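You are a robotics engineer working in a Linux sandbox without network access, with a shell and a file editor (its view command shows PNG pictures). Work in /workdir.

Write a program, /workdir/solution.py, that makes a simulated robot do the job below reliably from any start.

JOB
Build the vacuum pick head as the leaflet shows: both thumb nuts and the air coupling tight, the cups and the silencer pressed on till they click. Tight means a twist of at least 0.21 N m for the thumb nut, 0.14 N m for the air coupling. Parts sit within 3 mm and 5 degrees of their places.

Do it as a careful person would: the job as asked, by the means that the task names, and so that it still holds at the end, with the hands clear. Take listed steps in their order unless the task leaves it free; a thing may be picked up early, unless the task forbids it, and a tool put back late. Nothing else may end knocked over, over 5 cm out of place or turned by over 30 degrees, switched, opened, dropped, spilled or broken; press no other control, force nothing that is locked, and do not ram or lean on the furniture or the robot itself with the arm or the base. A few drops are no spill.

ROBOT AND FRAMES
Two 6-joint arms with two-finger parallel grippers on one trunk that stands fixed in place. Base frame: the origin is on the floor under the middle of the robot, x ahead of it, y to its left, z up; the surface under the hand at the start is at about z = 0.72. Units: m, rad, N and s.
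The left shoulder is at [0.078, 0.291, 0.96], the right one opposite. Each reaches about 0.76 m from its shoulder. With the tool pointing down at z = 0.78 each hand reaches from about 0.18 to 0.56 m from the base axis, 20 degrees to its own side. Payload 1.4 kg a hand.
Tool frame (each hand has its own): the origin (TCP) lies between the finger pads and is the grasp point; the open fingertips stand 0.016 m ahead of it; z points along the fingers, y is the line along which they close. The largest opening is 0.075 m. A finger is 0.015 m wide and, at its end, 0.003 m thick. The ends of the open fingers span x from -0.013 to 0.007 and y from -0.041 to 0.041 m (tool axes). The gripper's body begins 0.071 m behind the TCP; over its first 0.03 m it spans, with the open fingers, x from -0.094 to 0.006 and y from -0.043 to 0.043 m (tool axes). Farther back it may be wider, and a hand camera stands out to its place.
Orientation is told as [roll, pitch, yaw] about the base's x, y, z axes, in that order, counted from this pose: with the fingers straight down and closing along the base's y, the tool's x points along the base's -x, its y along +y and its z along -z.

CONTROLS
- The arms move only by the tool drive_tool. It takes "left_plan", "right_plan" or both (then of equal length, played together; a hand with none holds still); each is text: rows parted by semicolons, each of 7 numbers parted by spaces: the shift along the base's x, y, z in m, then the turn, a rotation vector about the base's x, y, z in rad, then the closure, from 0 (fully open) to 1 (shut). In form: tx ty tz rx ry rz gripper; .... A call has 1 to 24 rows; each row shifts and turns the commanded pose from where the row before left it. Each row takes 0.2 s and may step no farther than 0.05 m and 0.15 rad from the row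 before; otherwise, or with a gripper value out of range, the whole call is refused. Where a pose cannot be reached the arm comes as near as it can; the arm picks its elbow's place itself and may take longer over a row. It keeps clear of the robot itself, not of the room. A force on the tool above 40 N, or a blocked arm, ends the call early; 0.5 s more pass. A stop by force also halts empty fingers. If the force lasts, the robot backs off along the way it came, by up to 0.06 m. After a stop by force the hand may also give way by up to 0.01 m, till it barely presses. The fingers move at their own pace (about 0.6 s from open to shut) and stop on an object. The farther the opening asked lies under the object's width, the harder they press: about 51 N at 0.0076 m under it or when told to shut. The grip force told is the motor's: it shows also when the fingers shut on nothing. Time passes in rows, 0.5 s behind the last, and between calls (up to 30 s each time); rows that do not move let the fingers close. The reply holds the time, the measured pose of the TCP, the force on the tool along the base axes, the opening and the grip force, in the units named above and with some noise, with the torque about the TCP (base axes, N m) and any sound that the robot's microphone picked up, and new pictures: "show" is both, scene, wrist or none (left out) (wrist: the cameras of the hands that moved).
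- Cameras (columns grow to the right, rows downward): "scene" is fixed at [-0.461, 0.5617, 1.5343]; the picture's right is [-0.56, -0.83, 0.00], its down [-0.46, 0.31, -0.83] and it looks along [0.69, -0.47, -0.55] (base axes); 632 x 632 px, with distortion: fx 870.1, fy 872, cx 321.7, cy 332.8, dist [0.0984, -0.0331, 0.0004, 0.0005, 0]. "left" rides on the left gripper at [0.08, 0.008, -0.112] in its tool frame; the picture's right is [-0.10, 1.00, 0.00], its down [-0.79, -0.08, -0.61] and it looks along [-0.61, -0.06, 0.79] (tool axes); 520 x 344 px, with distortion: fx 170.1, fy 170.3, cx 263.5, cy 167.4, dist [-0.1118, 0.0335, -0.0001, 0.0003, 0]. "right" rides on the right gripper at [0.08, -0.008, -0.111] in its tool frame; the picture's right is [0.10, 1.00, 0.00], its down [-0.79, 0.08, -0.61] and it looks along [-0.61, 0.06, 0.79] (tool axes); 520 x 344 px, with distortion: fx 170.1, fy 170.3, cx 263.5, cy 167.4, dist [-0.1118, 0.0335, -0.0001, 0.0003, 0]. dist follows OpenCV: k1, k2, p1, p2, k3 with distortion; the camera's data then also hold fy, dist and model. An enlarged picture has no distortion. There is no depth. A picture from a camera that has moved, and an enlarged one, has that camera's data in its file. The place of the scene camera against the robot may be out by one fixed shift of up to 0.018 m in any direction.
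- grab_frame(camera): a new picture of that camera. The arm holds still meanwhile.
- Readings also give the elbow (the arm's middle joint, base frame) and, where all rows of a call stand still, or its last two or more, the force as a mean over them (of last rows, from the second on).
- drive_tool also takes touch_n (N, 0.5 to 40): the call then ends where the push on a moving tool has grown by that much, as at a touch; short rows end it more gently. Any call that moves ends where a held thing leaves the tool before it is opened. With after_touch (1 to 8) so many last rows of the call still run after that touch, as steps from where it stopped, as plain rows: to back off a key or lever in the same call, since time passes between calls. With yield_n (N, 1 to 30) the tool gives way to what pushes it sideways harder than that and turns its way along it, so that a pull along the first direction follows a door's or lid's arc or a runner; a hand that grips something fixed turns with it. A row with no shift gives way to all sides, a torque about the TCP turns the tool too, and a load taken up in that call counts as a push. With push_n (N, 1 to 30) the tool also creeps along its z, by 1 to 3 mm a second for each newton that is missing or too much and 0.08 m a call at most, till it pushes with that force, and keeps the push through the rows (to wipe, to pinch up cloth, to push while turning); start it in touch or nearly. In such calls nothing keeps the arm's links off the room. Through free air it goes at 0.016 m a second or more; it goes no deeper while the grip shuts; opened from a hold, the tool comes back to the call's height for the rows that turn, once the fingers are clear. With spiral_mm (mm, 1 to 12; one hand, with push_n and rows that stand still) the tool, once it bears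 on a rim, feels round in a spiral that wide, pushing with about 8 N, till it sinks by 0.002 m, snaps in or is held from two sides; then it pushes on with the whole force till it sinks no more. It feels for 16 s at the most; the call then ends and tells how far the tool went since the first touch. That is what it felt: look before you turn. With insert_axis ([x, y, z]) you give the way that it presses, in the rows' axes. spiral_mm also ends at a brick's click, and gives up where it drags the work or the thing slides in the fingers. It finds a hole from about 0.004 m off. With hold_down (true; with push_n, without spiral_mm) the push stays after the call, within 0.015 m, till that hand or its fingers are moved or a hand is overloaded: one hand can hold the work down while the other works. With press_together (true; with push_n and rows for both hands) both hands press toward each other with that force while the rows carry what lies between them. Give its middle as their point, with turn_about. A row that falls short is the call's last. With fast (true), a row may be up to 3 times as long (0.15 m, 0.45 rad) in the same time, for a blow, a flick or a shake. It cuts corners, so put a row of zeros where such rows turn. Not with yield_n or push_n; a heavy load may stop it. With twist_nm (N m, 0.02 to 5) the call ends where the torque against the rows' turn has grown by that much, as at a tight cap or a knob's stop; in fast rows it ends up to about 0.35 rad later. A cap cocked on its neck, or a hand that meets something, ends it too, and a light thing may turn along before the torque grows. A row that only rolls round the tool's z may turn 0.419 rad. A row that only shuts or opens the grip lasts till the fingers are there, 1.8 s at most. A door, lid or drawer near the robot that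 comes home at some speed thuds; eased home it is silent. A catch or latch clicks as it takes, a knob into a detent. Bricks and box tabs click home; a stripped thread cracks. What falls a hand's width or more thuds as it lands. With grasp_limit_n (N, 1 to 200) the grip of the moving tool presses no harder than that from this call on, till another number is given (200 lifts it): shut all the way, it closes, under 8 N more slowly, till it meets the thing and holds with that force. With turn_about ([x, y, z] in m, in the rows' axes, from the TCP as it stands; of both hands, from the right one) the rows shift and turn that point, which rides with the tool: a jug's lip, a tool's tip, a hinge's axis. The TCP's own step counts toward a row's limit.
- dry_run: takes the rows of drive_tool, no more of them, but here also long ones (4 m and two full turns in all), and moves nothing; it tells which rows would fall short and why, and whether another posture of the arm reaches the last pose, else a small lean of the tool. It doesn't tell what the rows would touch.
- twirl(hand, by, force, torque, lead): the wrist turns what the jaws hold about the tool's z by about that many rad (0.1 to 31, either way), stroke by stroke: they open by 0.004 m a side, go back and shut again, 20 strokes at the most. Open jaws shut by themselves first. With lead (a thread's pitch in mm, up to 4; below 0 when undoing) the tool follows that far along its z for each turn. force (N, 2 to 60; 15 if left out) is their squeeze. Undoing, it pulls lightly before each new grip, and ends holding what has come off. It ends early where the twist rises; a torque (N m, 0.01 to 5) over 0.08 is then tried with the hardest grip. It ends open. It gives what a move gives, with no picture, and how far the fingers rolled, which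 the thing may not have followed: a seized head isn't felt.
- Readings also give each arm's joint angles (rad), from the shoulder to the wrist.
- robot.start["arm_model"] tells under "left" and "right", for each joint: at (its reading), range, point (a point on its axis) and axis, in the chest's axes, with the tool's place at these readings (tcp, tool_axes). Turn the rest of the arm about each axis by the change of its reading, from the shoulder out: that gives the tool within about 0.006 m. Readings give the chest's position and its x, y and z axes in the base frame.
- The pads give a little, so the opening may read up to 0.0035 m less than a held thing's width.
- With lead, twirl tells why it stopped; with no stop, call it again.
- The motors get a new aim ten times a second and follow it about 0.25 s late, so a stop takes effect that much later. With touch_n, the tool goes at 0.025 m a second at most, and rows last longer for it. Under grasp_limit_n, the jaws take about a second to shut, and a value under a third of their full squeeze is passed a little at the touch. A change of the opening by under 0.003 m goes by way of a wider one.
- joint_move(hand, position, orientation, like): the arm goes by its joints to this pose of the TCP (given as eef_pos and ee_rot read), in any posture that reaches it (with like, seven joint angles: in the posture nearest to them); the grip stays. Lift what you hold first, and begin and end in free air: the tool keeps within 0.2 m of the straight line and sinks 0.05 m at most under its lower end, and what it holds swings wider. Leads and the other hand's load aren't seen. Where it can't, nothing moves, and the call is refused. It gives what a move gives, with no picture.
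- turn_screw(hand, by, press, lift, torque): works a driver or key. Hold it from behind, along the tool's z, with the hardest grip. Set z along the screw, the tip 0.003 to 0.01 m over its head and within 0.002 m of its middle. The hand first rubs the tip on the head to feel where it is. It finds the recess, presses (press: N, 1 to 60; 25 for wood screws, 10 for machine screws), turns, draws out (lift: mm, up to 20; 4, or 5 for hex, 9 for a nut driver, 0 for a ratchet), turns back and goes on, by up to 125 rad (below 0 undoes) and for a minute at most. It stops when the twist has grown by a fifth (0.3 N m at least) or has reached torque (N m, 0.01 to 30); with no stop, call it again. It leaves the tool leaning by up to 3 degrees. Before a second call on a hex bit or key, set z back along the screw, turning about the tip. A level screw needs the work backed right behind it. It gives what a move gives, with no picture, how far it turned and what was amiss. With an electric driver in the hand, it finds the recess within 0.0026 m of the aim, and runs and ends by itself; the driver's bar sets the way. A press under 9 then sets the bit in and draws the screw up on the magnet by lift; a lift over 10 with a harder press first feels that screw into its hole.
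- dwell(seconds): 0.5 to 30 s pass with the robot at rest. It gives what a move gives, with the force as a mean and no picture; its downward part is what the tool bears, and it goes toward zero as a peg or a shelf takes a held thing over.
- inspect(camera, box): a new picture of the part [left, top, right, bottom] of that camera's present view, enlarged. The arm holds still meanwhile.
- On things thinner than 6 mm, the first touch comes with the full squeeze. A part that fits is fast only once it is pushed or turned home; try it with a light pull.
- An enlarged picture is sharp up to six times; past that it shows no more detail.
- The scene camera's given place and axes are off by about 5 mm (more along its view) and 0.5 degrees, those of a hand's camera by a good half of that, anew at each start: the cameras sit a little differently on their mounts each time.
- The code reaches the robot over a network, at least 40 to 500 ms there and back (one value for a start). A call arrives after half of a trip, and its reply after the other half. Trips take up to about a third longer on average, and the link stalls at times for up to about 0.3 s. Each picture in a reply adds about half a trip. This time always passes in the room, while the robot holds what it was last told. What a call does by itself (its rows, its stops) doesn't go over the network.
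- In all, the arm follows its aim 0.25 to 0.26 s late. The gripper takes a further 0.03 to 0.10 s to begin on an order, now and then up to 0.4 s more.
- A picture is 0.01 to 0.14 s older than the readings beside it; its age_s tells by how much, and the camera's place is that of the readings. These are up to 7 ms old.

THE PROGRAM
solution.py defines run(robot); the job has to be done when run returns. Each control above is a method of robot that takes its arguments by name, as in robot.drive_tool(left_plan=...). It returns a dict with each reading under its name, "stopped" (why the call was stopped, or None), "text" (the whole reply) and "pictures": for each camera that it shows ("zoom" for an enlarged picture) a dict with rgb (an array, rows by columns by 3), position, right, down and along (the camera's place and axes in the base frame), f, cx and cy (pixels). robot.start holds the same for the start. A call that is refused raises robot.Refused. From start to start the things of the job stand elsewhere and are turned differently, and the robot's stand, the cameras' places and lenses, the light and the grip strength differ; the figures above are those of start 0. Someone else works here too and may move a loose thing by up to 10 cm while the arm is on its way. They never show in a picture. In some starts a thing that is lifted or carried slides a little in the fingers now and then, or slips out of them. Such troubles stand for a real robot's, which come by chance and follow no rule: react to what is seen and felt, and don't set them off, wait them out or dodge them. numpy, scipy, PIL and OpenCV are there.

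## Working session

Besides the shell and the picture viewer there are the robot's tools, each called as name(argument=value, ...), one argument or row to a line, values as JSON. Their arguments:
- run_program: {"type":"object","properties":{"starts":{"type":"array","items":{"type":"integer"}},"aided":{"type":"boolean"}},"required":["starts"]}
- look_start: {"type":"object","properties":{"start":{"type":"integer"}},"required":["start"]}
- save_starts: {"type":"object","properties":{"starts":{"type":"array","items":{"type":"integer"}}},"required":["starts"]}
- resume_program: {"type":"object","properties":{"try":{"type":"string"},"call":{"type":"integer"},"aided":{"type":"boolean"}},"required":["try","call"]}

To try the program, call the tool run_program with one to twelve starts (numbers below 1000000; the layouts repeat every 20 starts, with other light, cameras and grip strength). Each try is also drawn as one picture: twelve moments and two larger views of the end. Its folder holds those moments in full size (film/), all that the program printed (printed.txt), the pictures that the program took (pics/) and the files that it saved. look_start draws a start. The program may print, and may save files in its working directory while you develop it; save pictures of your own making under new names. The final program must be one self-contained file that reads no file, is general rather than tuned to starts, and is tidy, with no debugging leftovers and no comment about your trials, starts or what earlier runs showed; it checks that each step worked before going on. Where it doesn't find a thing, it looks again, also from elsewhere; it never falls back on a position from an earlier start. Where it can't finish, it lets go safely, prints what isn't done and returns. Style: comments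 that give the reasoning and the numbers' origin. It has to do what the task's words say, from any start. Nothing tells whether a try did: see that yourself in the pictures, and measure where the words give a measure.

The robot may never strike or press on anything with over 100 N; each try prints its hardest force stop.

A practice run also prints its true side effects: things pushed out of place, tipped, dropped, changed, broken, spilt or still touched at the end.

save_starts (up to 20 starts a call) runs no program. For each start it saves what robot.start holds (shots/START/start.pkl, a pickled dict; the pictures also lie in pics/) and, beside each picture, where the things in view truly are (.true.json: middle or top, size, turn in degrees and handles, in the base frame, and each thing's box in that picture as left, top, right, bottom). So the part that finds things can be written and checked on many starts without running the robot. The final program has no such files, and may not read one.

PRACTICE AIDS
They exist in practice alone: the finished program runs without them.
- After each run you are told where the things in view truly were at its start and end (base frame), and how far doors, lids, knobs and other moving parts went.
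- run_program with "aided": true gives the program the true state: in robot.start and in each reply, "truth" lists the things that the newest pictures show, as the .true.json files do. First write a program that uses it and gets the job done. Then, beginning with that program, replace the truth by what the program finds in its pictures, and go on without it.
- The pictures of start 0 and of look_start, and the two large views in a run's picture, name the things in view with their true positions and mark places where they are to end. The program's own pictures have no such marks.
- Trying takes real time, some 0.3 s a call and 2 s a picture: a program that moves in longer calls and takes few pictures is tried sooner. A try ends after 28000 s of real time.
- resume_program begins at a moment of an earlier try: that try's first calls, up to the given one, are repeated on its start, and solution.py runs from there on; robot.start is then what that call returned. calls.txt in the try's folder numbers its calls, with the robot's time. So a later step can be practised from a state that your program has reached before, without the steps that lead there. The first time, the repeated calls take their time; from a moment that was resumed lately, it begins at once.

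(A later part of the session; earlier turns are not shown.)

```bash
cd /workdir && cat src/p40_eyes.py src/p45_bench.py
```

```text
# ---------------------------------------------------------------- looking

class Hand(Arm):
    """An arm with its camera."""

    def __init__(self, robot, side, belief):
        super().__init__(robot, side, belief)
        picture = robot.start["pictures"][side]
        self.lens = {key: picture[key] for key in ("f", "cx", "cy", "dist")}
        self.view = np.array(picture["rgb"].shape[1::-1])
        self.eye = inv(self.linkage.forward(self.joints)[0]) @ camera_pose(picture)
        self.tint = table_tint(picture["rgb"])
        self.held = None

    def box_round(self, points, smallest):
        """The part of the wide view that holds these points of the tool's frame."""
        lens = self.lens
        rays = carry(inv(self.eye), points)
        rays = rays[:, :2] / np.maximum(rays[:, 2:], 0.02)
        spot = np.minimum((rays ** 2).sum(axis=1, keepdims=True), 3)
        pixels = rays * (1 + lens["dist"][0] * spot + lens["dist"][1] * spot ** 2) * lens["f"] + (lens["cx"], lens["cy"])
        whole = self.view
        pixels = np.clip(pixels, 0, whole)
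        size = whole * np.clip((np.ptp(pixels, axis=0) / whole).max(), smallest, 1)
        corner = np.clip((pixels.min(axis=0) + pixels.max(axis=0) - size) / 2, 0, whole - size)
        return [int(v) for v in (*corner, *(corner + size))]

    def look(self, points, margin=0.0, zoom=6):
        """A picture of these points of the room, enlarged as far as they and the zoom allow."""
        points = np.reshape(points, (-1, 1, 3)) + margin * np.vstack([np.eye(3), -np.eye(3)])
        box = self.box_round(carry(inv(self.pose), points.reshape(-1, 3)), 1 / zoom)
        shot = Shot(self.call("inspect", camera=self.side, box=box)["pictures"]["zoom"], self.tint)
        for side in (-1, 1):
            for corners in (np.vstack([FINGER[:7], FINGER_ROOT[[0, 2]]]), np.vstack([FINGER[6:], FINGER_ROOT])):
                shot.cover(shot.mask, carry(inv(self.eye), finger_points(corners, self.opening, side) * MM))
        body = [(x, y, z) for x in (-94, 8) for y in (-50, 50) for z in (-130, -64)]
        shot.cover(shot.mask, carry(inv(self.eye), np.array(body) * MM))
        return shot

    @property
    def camera(self):
        return self.pose @ self.eye

    def calibrate_eye(self, stations):
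        """Finds the camera's true place on the hand from the outline of the dark fingers.

        Of pictures from several stations the brightest is kept at each pixel, so that nothing
        dark behind the fingers remains.
        """
        box = self.box_round(np.array([(0, -34, 25), (0, 34, 25), (6, -34, -30), (6, 34, -30)]) * MM, 0.3)
        pictures = []
        for station in stations:
            self.move(station, opening=34 * MM, still=2)
            pictures.append(self.call("inspect", camera=self.side, box=box)["pictures"]["zoom"])
        shot = Shot({**pictures[0], "rgb": np.max([picture["rgb"] for picture in pictures], axis=0)}, self.tint)
        edges = finger_edges(self.opening)
        model = lambda frame: unmasked(shot, frame, edges, shot.mask)
        fit = Fit(shot, inv(self.eye), spread(3, 0.3), model, (24, 16, 10, 6, 4, 3, 2, 2))
        SHOW("eye", shot, [fit], step_between(inv(self.eye), fit.frame) * 1e3)  #DBG
        if fit.share < 0.5:
            raise Trouble(f"the {self.side} camera does not show its fingers")
        self.eye = inv(fit.frame)

    def sensitivity(self, thing):
        """How the pose of a thing in the camera's frame depends on the arm's unknowns."""
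        errors = self.belief.mean[self.part]
        seen = inv(self.camera) @ thing
        effect = np.zeros((6, len(self.belief.mean)))
        for i, change in enumerate(np.eye(15) * 1e-5):
            camera = self.true_pose(self.joints, errors + change, self.play) @ self.eye
            effect[:, self.part.start + i] = step_between(seen, inv(camera) @ thing) / 1e-5
        return effect

    def track_manifold(self, shot, model, reaches, start=None):
        """Fits the manifold in a picture; the result is for take_in."""
        manifold = self.belief.manifold
        effect = self.sensitivity(manifold)
        effect[:2, 30:32] = manifold[:2, :2].T
        effect[5, 32] = 1
        expected = effect @ self.belief.cov @ effect.T + spread(0.2, 0.1)
        guess = inv(self.camera) @ manifold
        fit = Fit(shot, guess, expected, model, reaches, start)
        fit.evidence = effect, expected, step_between(guess, fit.frame), fit.information
        return fit
# ---------------------------------------------------------------- what stands where

TRAY_TOP = TABLE + 12 * MM
PAD = np.array([-1, 0, 7]) * MM  # the spot between the fingers, near their tips, that takes a part's axis
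TIPS = np.array([(-5.3, 0, 15.3), (6, 0, 15.5)]) * MM


class Thing:
    """A part with its frame: in the room if loose, on the manifold if fitted, on the tool if held."""

    def __init__(self, shape, frame):
        self.shape, self.frame = shape, frame


def block(frame, length, width, rounding, top):
    """An obstacle that rises from the table: a rectangle with rounded rim, by its half sizes."""
    return frame[0, 3], frame[1, 3], heading(frame[:3, 0]), length, width, rounding, top


def blocks_of(shape, frame):
    if shape is KEEPER:
        return [block(frame, 141 * MM, 15 * MM, 0, frame[2, 3] + KEEPER.length)]
    if frame[2, 2] > 0.9:
        return [block(frame, 0, 0, radius, frame[2, 3] + height) for height, radius in zip(shape.heights, shape.radii)
                if radius > shape.radii[shape.heights > height].max(initial=0)]
    middle = carry(frame, UP * shape.length / 2)
    return [block(flat_pose(*middle, heading(frame[:3, 2])), max(shape.length / 2 - shape.radius / 2, 0), 0,
                  shape.radius, carry(frame, shape.hull)[:, 2].max())]


def clearance(points, blocks):
    """The least distance of the points from the obstacles and the table."""
    x, y, yaw, length, width, rounding, top = np.array(blocks).T[..., None]
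    dx, dy = points[:, 0] - x, points[:, 1] - y
    along = np.abs(dx * np.cos(yaw) + dy * np.sin(yaw)) - length
    across = np.abs(dy * np.cos(yaw) - dx * np.sin(yaw)) - width
    beside = np.hypot(np.maximum(along, 0), np.maximum(across, 0)) + np.minimum(np.maximum(along, across), 0) - rounding
    return min(np.maximum(beside, points[:, 2] - top).min(), points[:, 2].min() - TABLE)


def grip_pose(shape, foot, yaw, lean):
    """The tool's pose for holding an upright part with the fingertips at its grip_from."""
    axes = tool_axes(yaw, lean)
    dip = -((TIPS - PAD) @ axes[2]).min()
    return pose(foot + UP * (shape.grip_from + dip) - axes @ PAD, axes)


def holding_pose(held, foot, yaw, lean):
    """The tool's pose, near that yaw and lean, that sets the held part upright on a point."""
    axes = tool_axes(yaw, lean)
    axis = axes @ held[:3, 2]
    across = np.cross(axis, UP)
    axes = turn(unit(across) * math.atan2(norm(across), axis[2])) @ axes
    return pose(foot - axes @ held[:3, 3], axes)


class Bench:
    """The things of the job, as far as they have been seen."""

    def __init__(self, belief):
        self.belief = belief
        self.loose = []
        self.fitted = [Thing(STUD, pose((x * MM, 0, 0))) for x in STUDS]
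        self.fixtures = []  # obstacles that are no parts

    def blocks(self, without=None):
        manifold = self.belief.manifold
        top = manifold[2, 3]
        found = self.fixtures + [block(manifold, 142 * MM, 20 * MM, 0, top),
                                 block(manifold @ pose((0, -46 * MM, 0)), 54 * MM, 26 * MM, 0, top)]
        for things, frame in ((self.loose, np.eye(4)), (self.fitted, manifold)):
            found += [one for thing in things if thing is not without for one in blocks_of(thing.shape, frame @ thing.frame)]
        return found

    def stance(self, hand, pose_at, lean, opening, without=None, yaws=None):
        """The best yaw for the tool at that lean, as (cost, yaw); the cost is infinite if there is none."""
        blocks, points = self.blocks(without), hand_points(opening)
        bearing = heading(pose_at(0, lean)[:3, 3] - hand.linkage.foot)
        best = math.inf, None
        for yaw in bearing + np.arange(-100, 101, 10) * DEG if yaws is None else yaws:
            target = pose_at(yaw, lean)
            room = clearance(carry(target, points), blocks)
            cost = 0.3 * abs(wrap(yaw - bearing)) + 2 * max(0, 1 - room / (5 * MM)) ** 2
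            if room < -1 * MM or cost > best[0]:
                continue
            joints = hand.joints_for(target)
            above = None if joints is None else hand.joints_for(shifted(target, 0.06 * UP), joints)
            if above is None:
                continue
            slack = min(hand.linkage.slack(joints), hand.linkage.slack(above))
            if slack > 0.03:
                best = min(best, (cost + 4 * max(0, 0.15 - slack), yaw), key=lambda pair: pair[0])
        return best

    def assembly_edges(self, shot, frame, mask, without=None):
        """The edges of the manifold and the fitted parts that show if it lies at this frame.

        Also gives the mask of all that stands on the manifold.
        """
        eye = inv(frame)[:3, 3]
        covers = []
        for thing in self.fitted:
            covers.append(np.zeros_like(mask))
            points = carry(thing.frame, thing.shape.hull)
            points[:, 2] = np.maximum(points[:, 2], 0)
            shot.cover(covers[-1], carry(frame, points))
        standing = sum(cover for cover, thing in zip(covers, self.fitted) if thing.shape is not KEEPER)
        floor = max([0] + [thing.frame[2, 3] + KEEPER.length for thing in self.fitted if thing.shape is KEEPER])
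        rows = [unmasked(shot, frame, MANIFOLD_EDGES, mask + sum(covers))]
        for cover, thing in zip(covers, self.fitted):
            if thing is without or thing.shape is STUD:
                continue
            edges = moved_edges(thing.frame, thing.shape.edges(carry(inv(thing.frame), eye)))
            if thing.shape is KEEPER:
                rows.append(unmasked(shot, frame, edges, mask + standing)[::2])
            else:
                rows.append(unmasked(shot, frame, edges[edges[:, 2] > floor + MM], mask + standing - cover))
        return np.vstack(rows), standing
```

```bash
cd /workdir && cat dev/common.py dev/e9.py dev/dbg.py build.py
```

```text
VERBOSE=[0]
def truth(robot_or_list, name):
    L = robot_or_list if isinstance(robot_or_list, list) else robot_or_list.start['truth']
    return [t for t in L if name in t['name']]
def T_(name, near=None, r=.05):
    return [t['centre'] + [t['yaw'], t['tilt']] for t in _TRUTH[0] or [] if name in t['name'] and (near is None or norm(np.array(t['centre'][:2]) - near[:2]) < r)]
def bearing(hand, p): return heading(np.asarray(p)[:2] - hand.linkage.foot[:2])
def view_pose(p, yaw, lean, height=0.10, back=0.02):
    R = tool_axes(yaw, lean); return pose(p - R @ (back, 0, height), R)
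def park(hand): hand.move(shifted(hand.pose, UP * max(0.001, .88 - hand.pose[2, 3])), pose((0.22, 0.40 * hand.sign, 0.95), tool_axes(0, 0)))
def see_manifold(W, hand, span=0., zoom=4):
    M = hand.belief.manifold
    shot = hand.look(carry(M, np.array([(-142,20,0),(142,20,0),(-54,-72,0),(54,-72,0)])*MM), 0.01 + span, zoom)
    start = None
    if span:
        sc, start = search_plane(shot, inv(hand.camera) @ M, MANIFOLD_EDGES, span, np.arange(-9, 10, 3) * DEG, 0.0015)
    E = W.assembly_edges(shot, inv(hand.camera) @ M if start is None else start, shot.mask)[0]
    fit = hand.track_manifold(shot, lambda f: E, (8, 5, 3, 2, 2), start)
    if fit.share < .9 or VERBOSE[0]: SHOW('man', shot, [fit], fit.evidence[2] * 1e3)
    if fit.share > .5: hand.belief.update(*fit.evidence)
    return fit
def setup(robot):
    B = Belief(); L, R = Hand(robot, 'left', B), Hand(robot, 'right', B); W = Bench(B)
    for h in (L, R): park(h)
    for k, h in enumerate((R, L)):
        h.calibrate_eye([pose((0.27, 0.30 * h.sign, 0.97), tool_axes(-0.2 * h.sign, 0)), pose((0.33, 0.22 * h.sign, 0.98), tool_axes(-0.5 * h.sign, .1)),pose((0.39, 0.12 * h.sign, 0.99), tool_axes(-0.2 * h.sign, 20 * DEG))])
        h.grip(FULL_OPENING)
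        if k == 0:
            P = flat_pose(.5, 0, TABLE + MANIFOLD_HEIGHT, 0)
            shot = h.look(carry(P, [(-.16,-.25,0),(-.16,.25,0),(.18,-.25,0),(.18,.25,0)]))
            sc, F = search_plane(shot, inv(h.camera) @ P, MANIFOLD_EDGES, 0.17, np.arange(0, 360, 5) * DEG, 0.0025)
            B.place_manifold(h.camera @ F, 50, 10); SAY('search', sc, B.mean[30:])
        see_manifold(W, h, .04); see_manifold(W, h)
        for dx, yaw, lean, ht in ((-.07, 0, 15, .12), (-.07, 50, 10, .10), (0, -45, 25, .10), (.05, 10, 35, .10)):
            M = B.manifold; p = M[:3, 3] + M[:3, 0] * np.sign(M[1, 0]) * -h.sign * dx
            for extra in (0, 10, 20, 30):
                T = view_pose(p, bearing(h, p) + yaw * DEG * h.sign, (lean + extra) * DEG, ht); q = h.joints_for(T)
                if q is not None and h.linkage.slack(q) > .05: break
            else: continue
            h.move(T); h.rest(); see_manifold(W, h, .015)
        park(h)
    m = truth(robot, 'manifold')[0]; Mt = flat_pose(*m['centre'][:2], .754, m['yaw'] * DEG) @ pose((0, .026, 0))
    W.off = B.manifold @ inv(Mt); SAY('manifold', B.mean[30:] * (1e3, 1e3, 1 / DEG), Mt[:3, 3] * 1e3, m['yaw'])
    for nm, sh, z in (('stem', STEM, .732), ('cup', CUP, .732), ('nut', NUT, .732), ('keeper', KEEPER, .736)):
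        W.loose += [Thing(sh, W.off @ flat_pose(*t['centre'][:2], z, t['yaw'] * DEG)) for t in truth(robot, nm)]
    return W, L, R
def part_model(shot, shape, mask=None):
    return lambda f: unmasked(shot, f, shape.edges(inv(f)[:3, 3]), shot.mask if mask is None else mask)
U6 = np.r_[[1e3] * 3, [1 / DEG] * 3]
def see_part(hand, shape, frame, cov, reaches=(12, 8, 5, 3, 2, 2), tag='part', zoom=6):
    shot = hand.look(carry(frame, shape.hull), 0.008, zoom)
    g = inv(hand.camera) @ frame
    fit = Fit(shot, g, cov, part_model(shot, shape), reaches)
    SHOW(tag + '_' + shape.name, shot, [fit], step_between(g, fit.frame) * U6)
    KEEP(tag, shape=shape.name, rgb=shot.rgb, f=shot.focal, c=shot.centre, mask=shot.mask, tint=hand.tint, frame=fit.frame, guess=g, camera=hand.camera)
    return hand.camera @ fit.frame, fit
def travel(hand, *targets, **k):
    a, b = hand.pose, targets[0]; z = max(.87, b[2, 3])
    hand.move(*([shifted(a, UP * (z - a[2, 3]))] if a[2, 3] < z - .01 else []), *([shifted(b, UP * (z - b[2, 3]))] if b[2, 3] < z - .005 else []), *targets, **k)
def pick(W, hand, thing, yaw, lean):
    shape = thing.shape; F = thing.frame; foot = F[:3, 3]; lift = shape.length - shape.grip_from + .014
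    G = grip_pose(shape, foot, yaw, lean)
    travel(hand, shifted(G, UP * lift), opening=2 * shape.grip_radius + .014); hand.rest()
    if shape is KEEPER:
        F, fit = see_part(hand, shape, F, spread((4, 4, .8), (.3, .3, 2)), (16, 12, 8, 5, 3, 2, 2)); yaw = yaw + wrap(2 * (heading(F[:3, 0]) - yaw)) / 2
    else: F, fit = see_part(hand, shape, F, spread((4, 4, .6), (.4, .4, .1)), (24, 16, 12, 8, 5, 3, 2, 2), zoom=5)
    G = grip_pose(shape, F[:3, 3], yaw, lean)
    hand.correct(shifted(G, UP * (lift - .009))); hand.correct(shifted(G, UP * .006), stride=.012); hand.correct(G, stride=.004); e = gap(hand.pose, G) * 1e3
    r = hand.grip(0); SAY('gripped', e[:3], hand.opening * 1e3, gap(hand.pose, G)[:3] * 1e3)
    H = inv(hand.pose) @ F; H[1, 3] = 0
    hand.correct(shifted(hand.pose, UP * .025), stride=.008)
    hand.move(shifted(hand.pose, UP * .045)); hand.rest()
    F, fit = see_part(hand, shape, hand.pose @ H, spread((.7, .7, .4), 1.5), tag='held')
    W.loose.remove(thing); hand.held = Thing(shape, inv(hand.pose) @ F)
def see_both(W, hand, tag='both', margin=.05):
    shape, H = hand.held.shape, hand.held.frame; F = hand.pose @ H; M = hand.belief.manifold
    shot = hand.look(F[:3, 3], margin if shape is not KEEPER else .13, 4)
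    mask = shot.mask.copy(); shot.cover(mask, carry(inv(hand.camera) @ F, shape.hull), 4)
    E, _ = W.assembly_edges(shot, inv(hand.camera) @ M, mask)
    fit = hand.track_manifold(shot, lambda f: E, (8, 5, 3, 2, 2))
    if fit.share > .5: hand.belief.update(*fit.evidence)
    g = inv(hand.eye) @ H
    f2 = Fit(shot, g, spread((.5,.5,.2), .7), part_model(shot, shape), (6, 4, 3, 2, 2))
    SHOW(tag, shot, [fit, f2], fit.evidence[2][:3] * 1e3, (step_between(g, f2.frame) * U6)[:5])
    hand.held.frame = hand.eye @ f2.frame
def where(hand, target): return (carry(inv(hand.belief.manifold), (hand.pose @ hand.held.frame)[:3, 3]) - target) * 1e3
def plan(W, hand, thing, seat):
    best = (math.inf,); sh = thing.shape; foot = carry(W.belief.manifold, seat)
    for lean in np.arange(0, 41, 8) * DEG:
        if lean * 2 > best[0]: break
        ys = lambda F: [heading(F[:3, 0]), heading(-F[:3, 0])] if sh is KEEPER else None
        a = W.stance(hand, lambda y, l: grip_pose(sh, thing.frame[:3, 3], y, l), lean, 2 * sh.grip_radius + .014, thing, ys(thing.frame))
        b = W.stance(hand, lambda y, l: grip_pose(sh, foot, y, l), lean, 2 * sh.grip_radius + .005, None, ys(W.belief.manifold))
        best = min(best, (a[0] + b[0] + 2 * lean, lean, a[1], b[1]), key=lambda t: t[0])
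    SAY('plan', hand.side, sh.name, best[0], np.array(best[1:], float) / DEG)
    return best
def press(hand, force, stride=.008, **k):
    q = hand.joints + hand.effort(-UP * force, (hand.pose @ hand.held.frame)[:3, 3])
    return hand.drive(hand.between(hand.command, q, stride), **k)
def enter(W, hand, entry, yaw, lean, deep=.008, off=(0,0,0)):
    at = lambda z: holding_pose(hand.held.frame, carry(W.belief.manifold, entry + np.array(off) * MM) + UP * z, yaw, lean)
    hand.rest(); see_both(W, hand)
    hand.correct(at(.009)); hand.correct(at(.004), stride=.005); a = where(hand, entry)
    hand.correct(at(-deep), stride=.003); SAY('enter', a, where(hand, entry), hand.force)
    return at
def release(W, hand, seat):
    sh = hand.held.shape; hand.relax(); hand.grip(2 * sh.grip_radius + .006)
    T = Thing(sh, pose(seat)); W.fitted.append(T); hand.held = None
    hand.move(shifted(hand.pose, UP * (sh.length - sh.grip_from + .015)), stride=.012)
    return T
def run(robot):
    try:
        W, L, R = setup(robot); B = W.belief
        CHECK('setup', (W, L, R))
        for x in HOLES[::-1]:
            t = min([t for t in W.loose if t.shape is STEM], key=lambda t: t.frame[0, 3]); seat = np.array([x, 0, -20]) * MM; entry = seat * (1, 1, 0)
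            c, lean, y0, y1 = plan(W, L, t, seat)
            pick(W, L, t, y0, lean)
            travel(L, holding_pose(L.held.frame, carry(B.manifold, entry) + UP * .016, y1, lean))
            for i in range(5):
                at = enter(W, L, entry, y1, lean)
                if where(L, entry)[2] < -3.5: break
                L.move(at(.016), stride=.01)
            L.correct(at(-.024), stride=.005); SAY('in', where(L, seat), L.force)
            press(L, 8, still=2); SAY('pressed', where(L, seat), L.force)
            release(W, L, seat); SAY(T_('stem', carry(B.manifold, seat), .015))
        CHECK('stems', (W, L, R))
    finally: SAVE()
import pickle as _pk, os as _os, time as _time
np.set_printoptions(suppress=True, precision=2, linewidth=200)
_LOG = []; _N = [0]; _SHOTS = []; _TRUTH = [None]
def LOG(arm, name, arguments, reply):
    r = {k: v for k, v in reply.items() if k != 'pictures'}
    if reply.get('truth'): _TRUTH[0] = reply['truth']
    _LOG.append(dict(side=arm.side, name=name, args=arguments, reply=r, q=arm.joints.copy(), cmd=arm.command.copy(), mean=arm.belief.mean.copy()))
    t = [l for l in reply['text'].split('\n') if not l.startswith(('clock', 'left_', 'right_', 'chest', 'truth', 'left joints', 'right joints'))]
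    if name != 'inspect' and (reply['stopped'] or t): print('   [%d] %s stopped=%s %s' % (len(_LOG), arm.side, reply['stopped'], ' | '.join(t)[:300]))
def SAY(*a): print('[%d]' % len(_LOG), *[round(float(x), 2) if isinstance(x, (float, np.floating)) else x for x in a])
def SHOW(tag, shot, fits=(), *a):
    im = cv2.resize(shot.rgb, None, fx=2, fy=2, interpolation=cv2.INTER_CUBIC)
    c = cv2.findContours(shot.mask, cv2.RETR_LIST, cv2.CHAIN_APPROX_NONE)[0]
    cv2.drawContours(im, [x * 2 for x in c], -1, (255, 255, 0), 1)
    for f in fits:
        if hasattr(f, 'pixels'):
            for q, g in zip(f.pixels, f.good): cv2.circle(im, tuple(int(round(x)) for x in (q + .5) * 2 - .5), 1, (0, 255, 0) if g else (255, 0, 255), -1)
    name = 'v%04d_%s' % (len(_LOG), tag); cv2.putText(im, name, (5, 22), 0, .8, (255, 255, 255), 2)
    cv2.imwrite(name + '.jpg', im[..., ::-1], [cv2.IMWRITE_JPEG_QUALITY, 88])
    SAY(tag, ' '.join('%d/%.2f' % (f.hits, f.share) for f in fits), *a)
def KEEP(tag, **k): _SHOTS.append(dict(tag=tag, n=len(_LOG), **k))
def SAVE():
    _pk.dump(_LOG, open('log.pkl', 'wb'))
    if _SHOTS: _pk.dump(_SHOTS, open('kept.pkl', 'wb'))
class _P(_pk.Pickler):
    def persistent_id(self, o):
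        if type(o).__name__ == 'Robot': return 'robot'
        if isinstance(o, (type, Turned)):
            for k, v in globals().items():
                if v is o and k[0] != '_': return k
def CHECK(tag, state):
    with open('check_%s.pkl' % tag, 'wb') as f: _P(f).dump((len(_LOG), state))
    SAY('checkpoint', tag)
def RESTORE(robot, blob):
    import io, base64, zlib
    u = _pk.Unpickler(io.BytesIO(zlib.decompress(base64.b64decode(blob)))); u.persistent_load = lambda k: robot if k == 'robot' else globals()[k]
    n, state = u.load(); _LOG.extend([None] * n); return state
"""build.py [extra files] : development build; build.py final : the tidy file"""
import sys,glob,re,base64,zlib
final=sys.argv[1:]==['final']
parts=[open(f).read().strip('\n') for f in sorted(glob.glob('/workdir/src/p*.py'))]
parts=[p for p in parts if p]
if not final: parts[1:1]=[open('/workdir/dev/dbg.py').read()];parts+=[open(f).read() if f.endswith('.py') else '_BLOB=%r'%base64.b64encode(zlib.compress(open(f,'rb').read())) for f in sys.argv[1:]]
s='\n\n\n'.join(parts)+'\n'
if final: s=''.join(l for l in s.splitlines(True) if '#DBG' not in l)
open('/workdir/solution.py','w').write(s);compile(s,'solution.py','exec');print(len(s.splitlines()),'lines')
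```

```bash
cd /workdir && ls runs/014_start0 | head -100 && grep -v "^\[.*\] \(part\|held\)" runs/014_start0/printed.txt | head -150; cat dev/steps.py mont.py dev/load.py dev/plot.py
```

```text
calls.txt
check_setup.pkl
check_stems.pkl
film
film.png
kept.pkl
log.pkl
pics
printed.txt
solution.py
v0008_eye.jpg
v0031_eye.jpg
v0050_part_stem.jpg
v0058_held_stem.jpg
v0061_both.jpg
v0072_part_stem.jpg
v0080_held_stem.jpg
v0083_both.jpg
v0094_part_stem.jpg
v0102_held_stem.jpg
v0105_both.jpg
v0111_both.jpg
v0117_both.jpg
v0123_both.jpg
v0129_both.jpg
v0141_part_stem.jpg
v0149_held_stem.jpg
v0152_both.jpg
v0158_both.jpg
v0164_both.jpg
v0170_both.jpg
v0176_both.jpg
v0188_part_stem.jpg
v0196_held_stem.jpg
v0199_both.jpg
v0210_part_stem.jpg
v0218_held_stem.jpg
v0221_both.jpg
v0227_both.jpg
v0233_both.jpg
v0239_both.jpg
v0245_both.jpg
[8] eye 238/1.00 [ 2.51  0.42 -1.2  -3.75  0.06  3.19]
[10] search 0.69 [ 0.45 -0.02 -1.57]
[31] eye 239/1.00 [-1.88  1.13  3.17 -1.91 -2.06  1.84]
[47] manifold [447.41  -9.37 -91.49] [445.98 -13.91 754.  ] -92.0
[47] checkpoint setup
[47] plan left stem 0.84 [ 24.    -8.61 -45.58]
[54] gripped [-0.27  0.6  -0.02] 10.8 [-0.29  0.52 -0.02]
[61] both 113/1.00 70/0.95 [ 0.49 -0.02  0.03] [-0.04  0.22  0.01 -0.32  0.07]
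[64] enter [0.22 0.44 5.36] [ 0.22  0.44 -7.32] [0.1 1.1 0.1]
[65] in [ 0.15  0.54 -0.8 ] [-4.6  4.9  4.1]
[66] pressed [-0.93 -0.21 -1.51] [-0.03  0.11  7.15]
[69] [[0.443, -0.093, 0.761, -140.0, 0]]
[69] plan left stem 0.56 [ 16.     2.49 -43.  ]
[76] gripped [-0.01 -0.2   0.03] 10.6 [ 0.58 -0.34  0.76]
[83] both 225/0.98 76/0.97 [-0.08  0.33 -0.24] [-0.08  0.34 -0.05  0.24  0.11]
[86] enter [-0.72  0.05  5.1 ] [ 0.6   0.01 -5.89] [-0.5 -0.1  0. ]
[87] in [ 0.93  0.17 -0.7 ] [ 1.3 -0.7  2.6]
[88] pressed [-0.09 -0.65 -1.57] [ 0.44 -0.74  7.14]
[91] [[0.444, -0.062, 0.761, -149.0, 0]]
[91] plan left stem 0.52 [ 0.   -9.15 59.86]
[98] gripped [-0.36 -0.62  0.02] 10.5 [-0.09 -0.65  0.32]
[105] both 248/0.93 50/0.83 [-0.4   0.23 -0.71] [-0.07  0.16 -0.03  0.19  0.4 ]
[108] enter [-0.46 -0.09  6.26] [ 1.    1.39 -0.05] [ 1.8 -1.1  4.1]
[111] both 259/0.89 50/0.83 [ 0.51 -0.02  0.07] [ 0.01 -0.03 -0.03 -0.07 -0.  ]
[114] enter [ 0.62  1.85 10.66] [0.81 2.06 0.03] [ 1.6 -1.6  1.9]
[117] both 247/0.87 50/0.83 [-0.07 -0.31  0.02] [-0.03  0.01 -0.03 -0.02  0.04]
[120] enter [0.51 1.49 8.92] [ 0.14  0.41 -1.47] [-7.4  4.1  1.1]
[123] both 253/0.90 51/0.85 [ 0.11 -0.08 -0.19] [ 0.01 -0.02 -0.03 -0.   -0.03]
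[126] enter [-1.08 -0.55  6.16] [ 0.81  1.97 -0.61] [-3.6  3.2  3. ]
[129] both 256/0.88 52/0.87 [-0.07 -0.19 -0.04] [ 0.02  0.04 -0.03 -0.    0.  ]
[132] enter [ 1.69  3.27 12.17] [ 0.9   2.12 -0.22] [ 4.8 -1.5  2.7]
[134] in [ 1.37  2.7  18.89] [ 3.8 -1.4  6.5]
[135] pressed [ 0.23  2.36 18.49] [-5.35  3.32  6.82]
[138] [[0.445, -0.03, 0.761, -36.0, 0]]
[138] plan left stem 0.28 [  8.    -0.53 -37.27]
[145] gripped [ 0.67 -0.55 -1.1 ] 10.6 [ 1.26 -0.53  0.13]
[152] both 336/0.94 66/1.00 [-1.15  0.93 -0.34] [-0.23 -0.02 -0.04 -0.08  0.27]
[155] enter [-0.42 -0.5   5.75] [ 0.82  0.79 -0.54] [ 3.8 -2.7  4.8]
[158] both 228/0.87 65/0.98 [ 1.25 -0.59  0.46] [ 0.11  0.06 -0.05  0.04 -0.14]
[161] enter [-0.24  0.84  7.17] [ 1.08  2.66 -0.61] [-3.8  1.2  1. ]
[164] both 253/0.90 65/0.97 [0.28 0.02 0.12] [-0.03 -0.04 -0.04 -0.03 -0.02]
[167] enter [0.68 2.31 8.42] [ 1.94  3.02 -0.35] [ 6.9 -4.6  0.8]
[170] both 249/0.93 65/0.98 [-0.02 -0.06 -0.02] [ 0.01 -0.06 -0.04 -0.06 -0.08]
[173] enter [0.52 0.93 8.15] [ 1.63  2.39 -0.37] [ 1.4 -1.4  1. ]
[176] both 288/0.91 64/0.98 [ 0.31 -0.19 -0.03] [-0.04  0.01 -0.04  0.    0.02]
[179] enter [0.56 1.42 8.87] [ 0.92  1.71 -0.68] [-4.7  3.3  0.7]
[181] in [ 1.57  2.8  18.72] [-0.4  0.2  5.5]
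[182] pressed [ 0.74  2.   18.08] [ 0.18 -0.37  7.82]
[185] []
[185] plan left stem 0.26 [ 0.   -9.73 15.99]
[192] gripped [-0.58 -0.23  0.09] 10.6 [-0.49  0.12  0.1 ]
[199] both 162/0.66 56/0.92 [-0.89  0.22 -0.95] [-0.03  0.14 -0.04  0.23  0.13]
[202] enter [-0.12  1.31  3.93] [ 0.84 -0.3  -5.13] [ 0.4 -0.3  0.4]
[203] in [ 0.93 -0.02  0.1 ] [ 0.  -0.3  3. ]
[204] pressed [-0.22  0.1  -0.66] [ 6.23 -4.02  9.76]
[207] [[0.448, 0.035, 0.761, -78.0, 0]]
[207] plan left stem 0.0 [  0.    -3.5  -30.59]
[214] gripped [-0.02 -0.54 -0.48] 10.7 [ 0.08 -0.5  -0.58]
[221] both 205/0.62 62/0.98 [-0.6   0.21 -0.86] [-0.1  -0.1  -0.05 -0.25  0.07]
[224] enter [-1.46 -0.93  4.84] [ 0.45  0.26 -1.4 ] [ 8.6 -5.7  0.2]
[227] both 197/0.74 56/0.89 [-0.03 -0.16  0.15] [ 0.11  0.   -0.04 -0.01 -0.13]
[230] enter [0.07 0.36 7.45] [ 0.73  1.53 -0.13] [ 2.3 -1.1  2.7]
[233] both 201/0.73 59/0.94 [ 0.53 -0.34 -0.1 ] [-0.02 -0.01 -0.03 -0.01  0.02]
[236] enter [0.66 2.62 9.53] [ 0.17  1.88 -0.3 ] [ 3.7 -1.6  3.9]
[239] both 179/0.77 54/0.86 [ 0.17 -0.27  0.1 ] [-0.03  0.   -0.04  0.02 -0.05]
[242] enter [0.44 1.99 8.66] [ 0.5   0.67 -3.09] [ 9.4 -4.8 -0.9]
[245] both 203/0.76 54/0.86 [ 0.09 -0.03 -0.11] [ 0.    0.01 -0.03  0.02 -0.01]
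[248] enter [0.49 1.41 8.81] [ 0.1   0.55 -1.31] [-1.8  1.6  0.9]
[250] in [ 1.2   3.08 19.33] [ 7.3 -3.2  6.4]
[251] pressed [ 0.81  2.58 18.76] [ 3.43 -2.52  8.13]
[254] []
[254] checkpoint stems
import sys;exec(open('/workdir/dev/load.py').read())
L=pickle.load(open(sys.argv[1]+'/log.pkl','rb'));a,b=int(sys.argv[2]),int(sys.argv[3]);st=int(sys.argv[1].split('start')[1].strip('/'))%20
np.set_printoptions(precision=1,formatter={'float':lambda x:'%6.1f'%x})
K={s:Linkage(pickle.load(open(f'/workdir/shots/{st}/start.pkl','rb')),s) for s in('left','right')}
for i in range(a-1,b):
    l=L[i];s=l['side']
    if l['name']=='inspect':continue
    nx=next((m for m in L[i+1:] if m['side']==s),None)
    if nx is None:break
    r=l['reply'];C=K[s].forward(nx['cmd'])[0];M=K[s].forward(nx['q'])[0]
    print(i+1,s[0],l['name'][:5],str(l['args']).count(';')+1,'cmd',C[:3,3]*1e3,'meas-cmd',gap(C,M)*1e3,'F',np.array(r[s+'_force']))
"""mont.py cols width files... -> view/o.jpg"""
import sys,cv2,numpy as np
c,w=int(sys.argv[1]),int(sys.argv[2]);I=[cv2.imread(f) for f in sys.argv[3:]]
h=int(w*I[0].shape[0]/I[0].shape[1]);I=[cv2.resize(i,(w,h),interpolation=cv2.INTER_AREA) for i in I]
I+=[0*I[0]]*(-len(I)%c)
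cv2.imwrite('/workdir/view/o.jpg',np.vstack([np.hstack(I[i:i+c]) for i in range(0,len(I),c)]),[1,90])
import glob,pickle
for _f in sorted(glob.glob('/workdir/src/p*.py')):
    exec(compile(open(_f).read(),_f,'exec'))
    if 'p10' in _f: exec(open('/workdir/dev/dbg.py').read())
def kshot(k):
    s=Shot(dict(rgb=k['rgb'],f=k['f'],cx=k['c'][0],cy=k['c'][1]),k['tint'])
    if 'mask' in k: s.mask=k['mask']
    return s
import numpy as np,cv2
def panel(series,w=600,h=260,title='',yr=None):
    im=np.full((h,w,3),255,np.uint8);X=np.concatenate([s[0] for s in series]);Y=np.concatenate([s[1] for s in series])
    lo,hi=yr or (Y.min(),Y.max());hi+=1e-9
    f=lambda x,y:(int(10+(x-X.min())/(np.ptp(X)+1e-9)*(w-20)),int(h-10-(y-lo)/(hi-lo)*(h-30)))
    if lo<0<hi: cv2.line(im,f(X.min(),0),f(X.max(),0),(200,200,200))
    for (x,y),c in zip(series,[(200,0,0),(0,0,220),(0,150,0),(0,130,230),(150,0,150),(100,100,100)]):
        P=[f(a,b) for a,b in zip(x,y)];cv2.polylines(im,[np.array(P)],False,c,1,cv2.LINE_AA)
        for p in P: cv2.circle(im,p,2,c,-1)
    cv2.putText(im,'%s y %.3g..%.3g x %.3g..%.3g'%(title,lo,hi,X.min(),X.max()),(5,14),0,.45,(0,0,0),1);cv2.rectangle(im,(0,0),(w-1,h-1),(0,0,0));return im
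def grid(P,c):
    P=P+[0*P[0]]*(-len(P)%c);cv2.imwrite('/workdir/view/o.jpg',np.vstack([np.hstack(P[i:i+c]) for i in range(0,len(P),c)]))
```

View /workdir/start0/pics/000_scene.png

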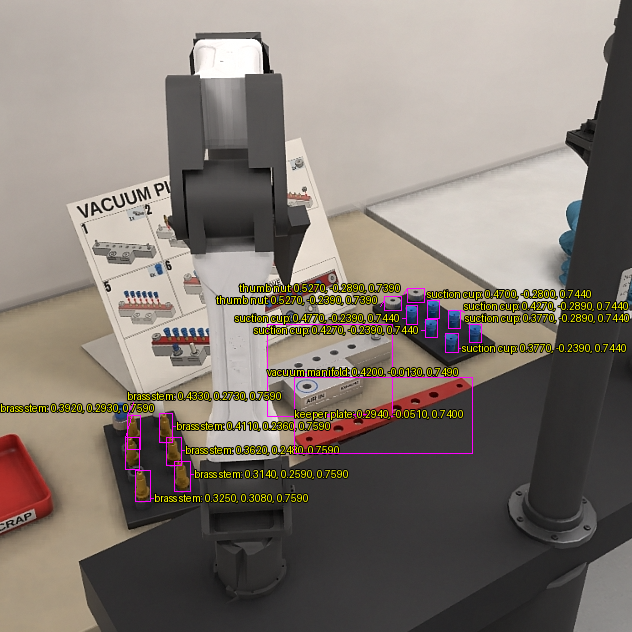

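```bash
cd /workdir && python3 mont.py 2 780 runs/014_start0/v0105_both.jpg runs/014_start0/v0158_both.jpg runs/014_start0/v0199_both.jpg runs/014_start0/v0227_both.jpg && python3 dev/steps.py runs/014_start0 100 135
```

```text
100 l drive 2 cmd [ 358.6  248.9  837.8] meas-cmd [  -1.6    0.9   -2.4    0.5    7.0   -2.6] F [  -0.6   -0.6   -2.2]
101 l dwell 1 cmd [ 358.6  248.9  837.8] meas-cmd [  -1.2    0.9   -2.7    0.5    7.0   -2.6] F [  -0.6   -0.1   -1.6]
103 l drive 12 cmd [ 443.9  -28.9  814.6] meas-cmd [   0.9    1.6    2.3   -2.5   -1.4    2.3] F [   0.9   -0.1    1.5]
104 l dwell 1 cmd [ 443.9  -28.9  814.6] meas-cmd [   0.2    0.9    2.9   -2.5   -1.4    1.3] F [   0.6    0.3    0.2]
106 l drive 1 cmd [ 442.5  -30.4  805.4] meas-cmd [  -2.3    3.7   -3.0    6.5   10.0    7.0] F [   2.5   -1.1    0.1]
107 l drive 1 cmd [ 443.8  -31.6  802.5] meas-cmd [  -0.9    2.7    1.8    0.8    3.6    3.6] F [  -8.3    6.4   -1.1]
108 l drive 5 cmd [ 443.8  -31.9  789.5] meas-cmd [   0.4    1.6    8.5   -1.9   -1.1    3.8] F [   1.8   -1.1    4.1]
109 l drive 2 cmd [ 443.8  -28.5  814.1] meas-cmd [  -3.3    2.8   -9.4   10.8   14.4   -0.8] F [   0.3    1.0   -2.5]
110 l dwell 1 cmd [ 443.8  -28.5  814.1] meas-cmd [  -3.2    2.5   -9.6    9.8   12.7   -0.7] F [  -0.4   -0.9   -1.8]
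112 l drive 1 cmd [ 445.9  -30.9  813.8] meas-cmd [  -1.6    3.2   -4.4    5.6    9.0    3.7] F [ -10.2    6.2   -1.2]
113 l drive 2 cmd [ 446.1  -31.0  807.8] meas-cmd [  -1.2    1.3    1.0    0.4    0.5    2.8] F [   4.5   -3.8    0.0]
114 l drive 6 cmd [ 445.3  -31.4  792.8] meas-cmd [  -0.2    1.4    5.4   -2.2   -2.7    3.1] F [   1.6   -1.6    1.9]
115 l drive 2 cmd [ 443.7  -28.8  814.2] meas-cmd [  -2.7    2.9   -7.9    9.2   12.7    2.8] F [  -3.6    3.0   -2.5]
116 l dwell 1 cmd [ 443.7  -28.8  814.2] meas-cmd [  -2.6    2.4   -8.0    8.1   11.0    2.9] F [   0.1    0.3   -2.1]
118 l drive 1 cmd [ 445.3  -31.0  812.8] meas-cmd [  -1.2    1.8   -2.9    2.1    5.6    3.8] F [  -4.0    2.2   -1.2]
119 l drive 2 cmd [ 444.8  -31.3  806.7] meas-cmd [  -0.6    1.3    0.5    0.6    3.7    4.4] F [ -11.0    8.3   -0.9]
120 l drive 5 cmd [ 444.2  -31.4  792.4] meas-cmd [  -1.1    1.6    4.4   -0.7    2.9    6.0] F [  -7.4    4.1    1.1]
121 l drive 2 cmd [ 443.5  -28.8  814.3] meas-cmd [  -1.9    1.1   -6.5    3.7    9.0    2.4] F [   3.6   -2.4   -1.9]
122 l dwell 1 cmd [ 443.5  -28.8  814.3] meas-cmd [  -1.4    1.4   -6.3    3.7    9.0    2.4] F [   1.0   -1.1   -1.7]
124 l drive 1 cmd [ 444.8  -29.7  811.8] meas-cmd [  -1.1    1.3   -2.8    2.5    7.9    3.8] F [  11.1   -7.6   -0.6]
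125 l drive 2 cmd [ 444.8  -30.0  806.0] meas-cmd [  -1.5    2.4   -1.6    2.9    9.5    6.9] F [  -8.0    6.2    0.4]
126 l drive 5 cmd [ 445.2  -30.4  793.0] meas-cmd [  -0.2    0.5    4.6   -2.4    2.1    6.2] F [  -3.6    3.2    3.0]
127 l drive 2 cmd [ 443.5  -28.8  814.2] meas-cmd [  -3.9    2.5   -9.1   11.1   16.7    2.7] F [  -6.5    4.0   -2.9]
128 l dwell 1 cmd [ 443.5  -28.8  814.2] meas-cmd [  -3.3    2.5   -9.0    9.5   14.2    1.8] F [  -0.6    0.0   -2.1]
130 l drive 1 cmd [ 445.8  -30.9  813.7] meas-cmd [  -2.5    1.5   -3.5    6.5   13.6    4.4] F [ -10.4    7.6   -0.7]
131 l drive 2 cmd [ 445.5  -31.2  807.4] meas-cmd [   0.2    0.4    3.0   -1.1    2.2    1.7] F [   4.9   -3.4    0.8]
132 l drive 6 cmd [ 444.4  -30.5  791.7] meas-cmd [   0.4    0.6    6.3   -4.5   -1.4    1.9] F [   4.8   -1.5    2.7]
133 l drive 2 cmd [ 443.4  -28.8  814.3] meas-cmd [  -3.2    2.5   -7.8    6.3   13.4   -2.6] F [   7.4   -6.4   -1.9]
134 l drive 7 cmd [ 446.0  -31.1  779.7] meas-cmd [  -0.5    0.5   17.5   -1.1    2.8    1.1] F [   3.8   -1.4    6.5]
135 l drive 5 cmd [ 435.9  -16.0  766.2] meas-cmd [   9.6  -13.2   30.5  -69.2  -39.8    1.2] F [  -3.3    0.6    6.6]
```

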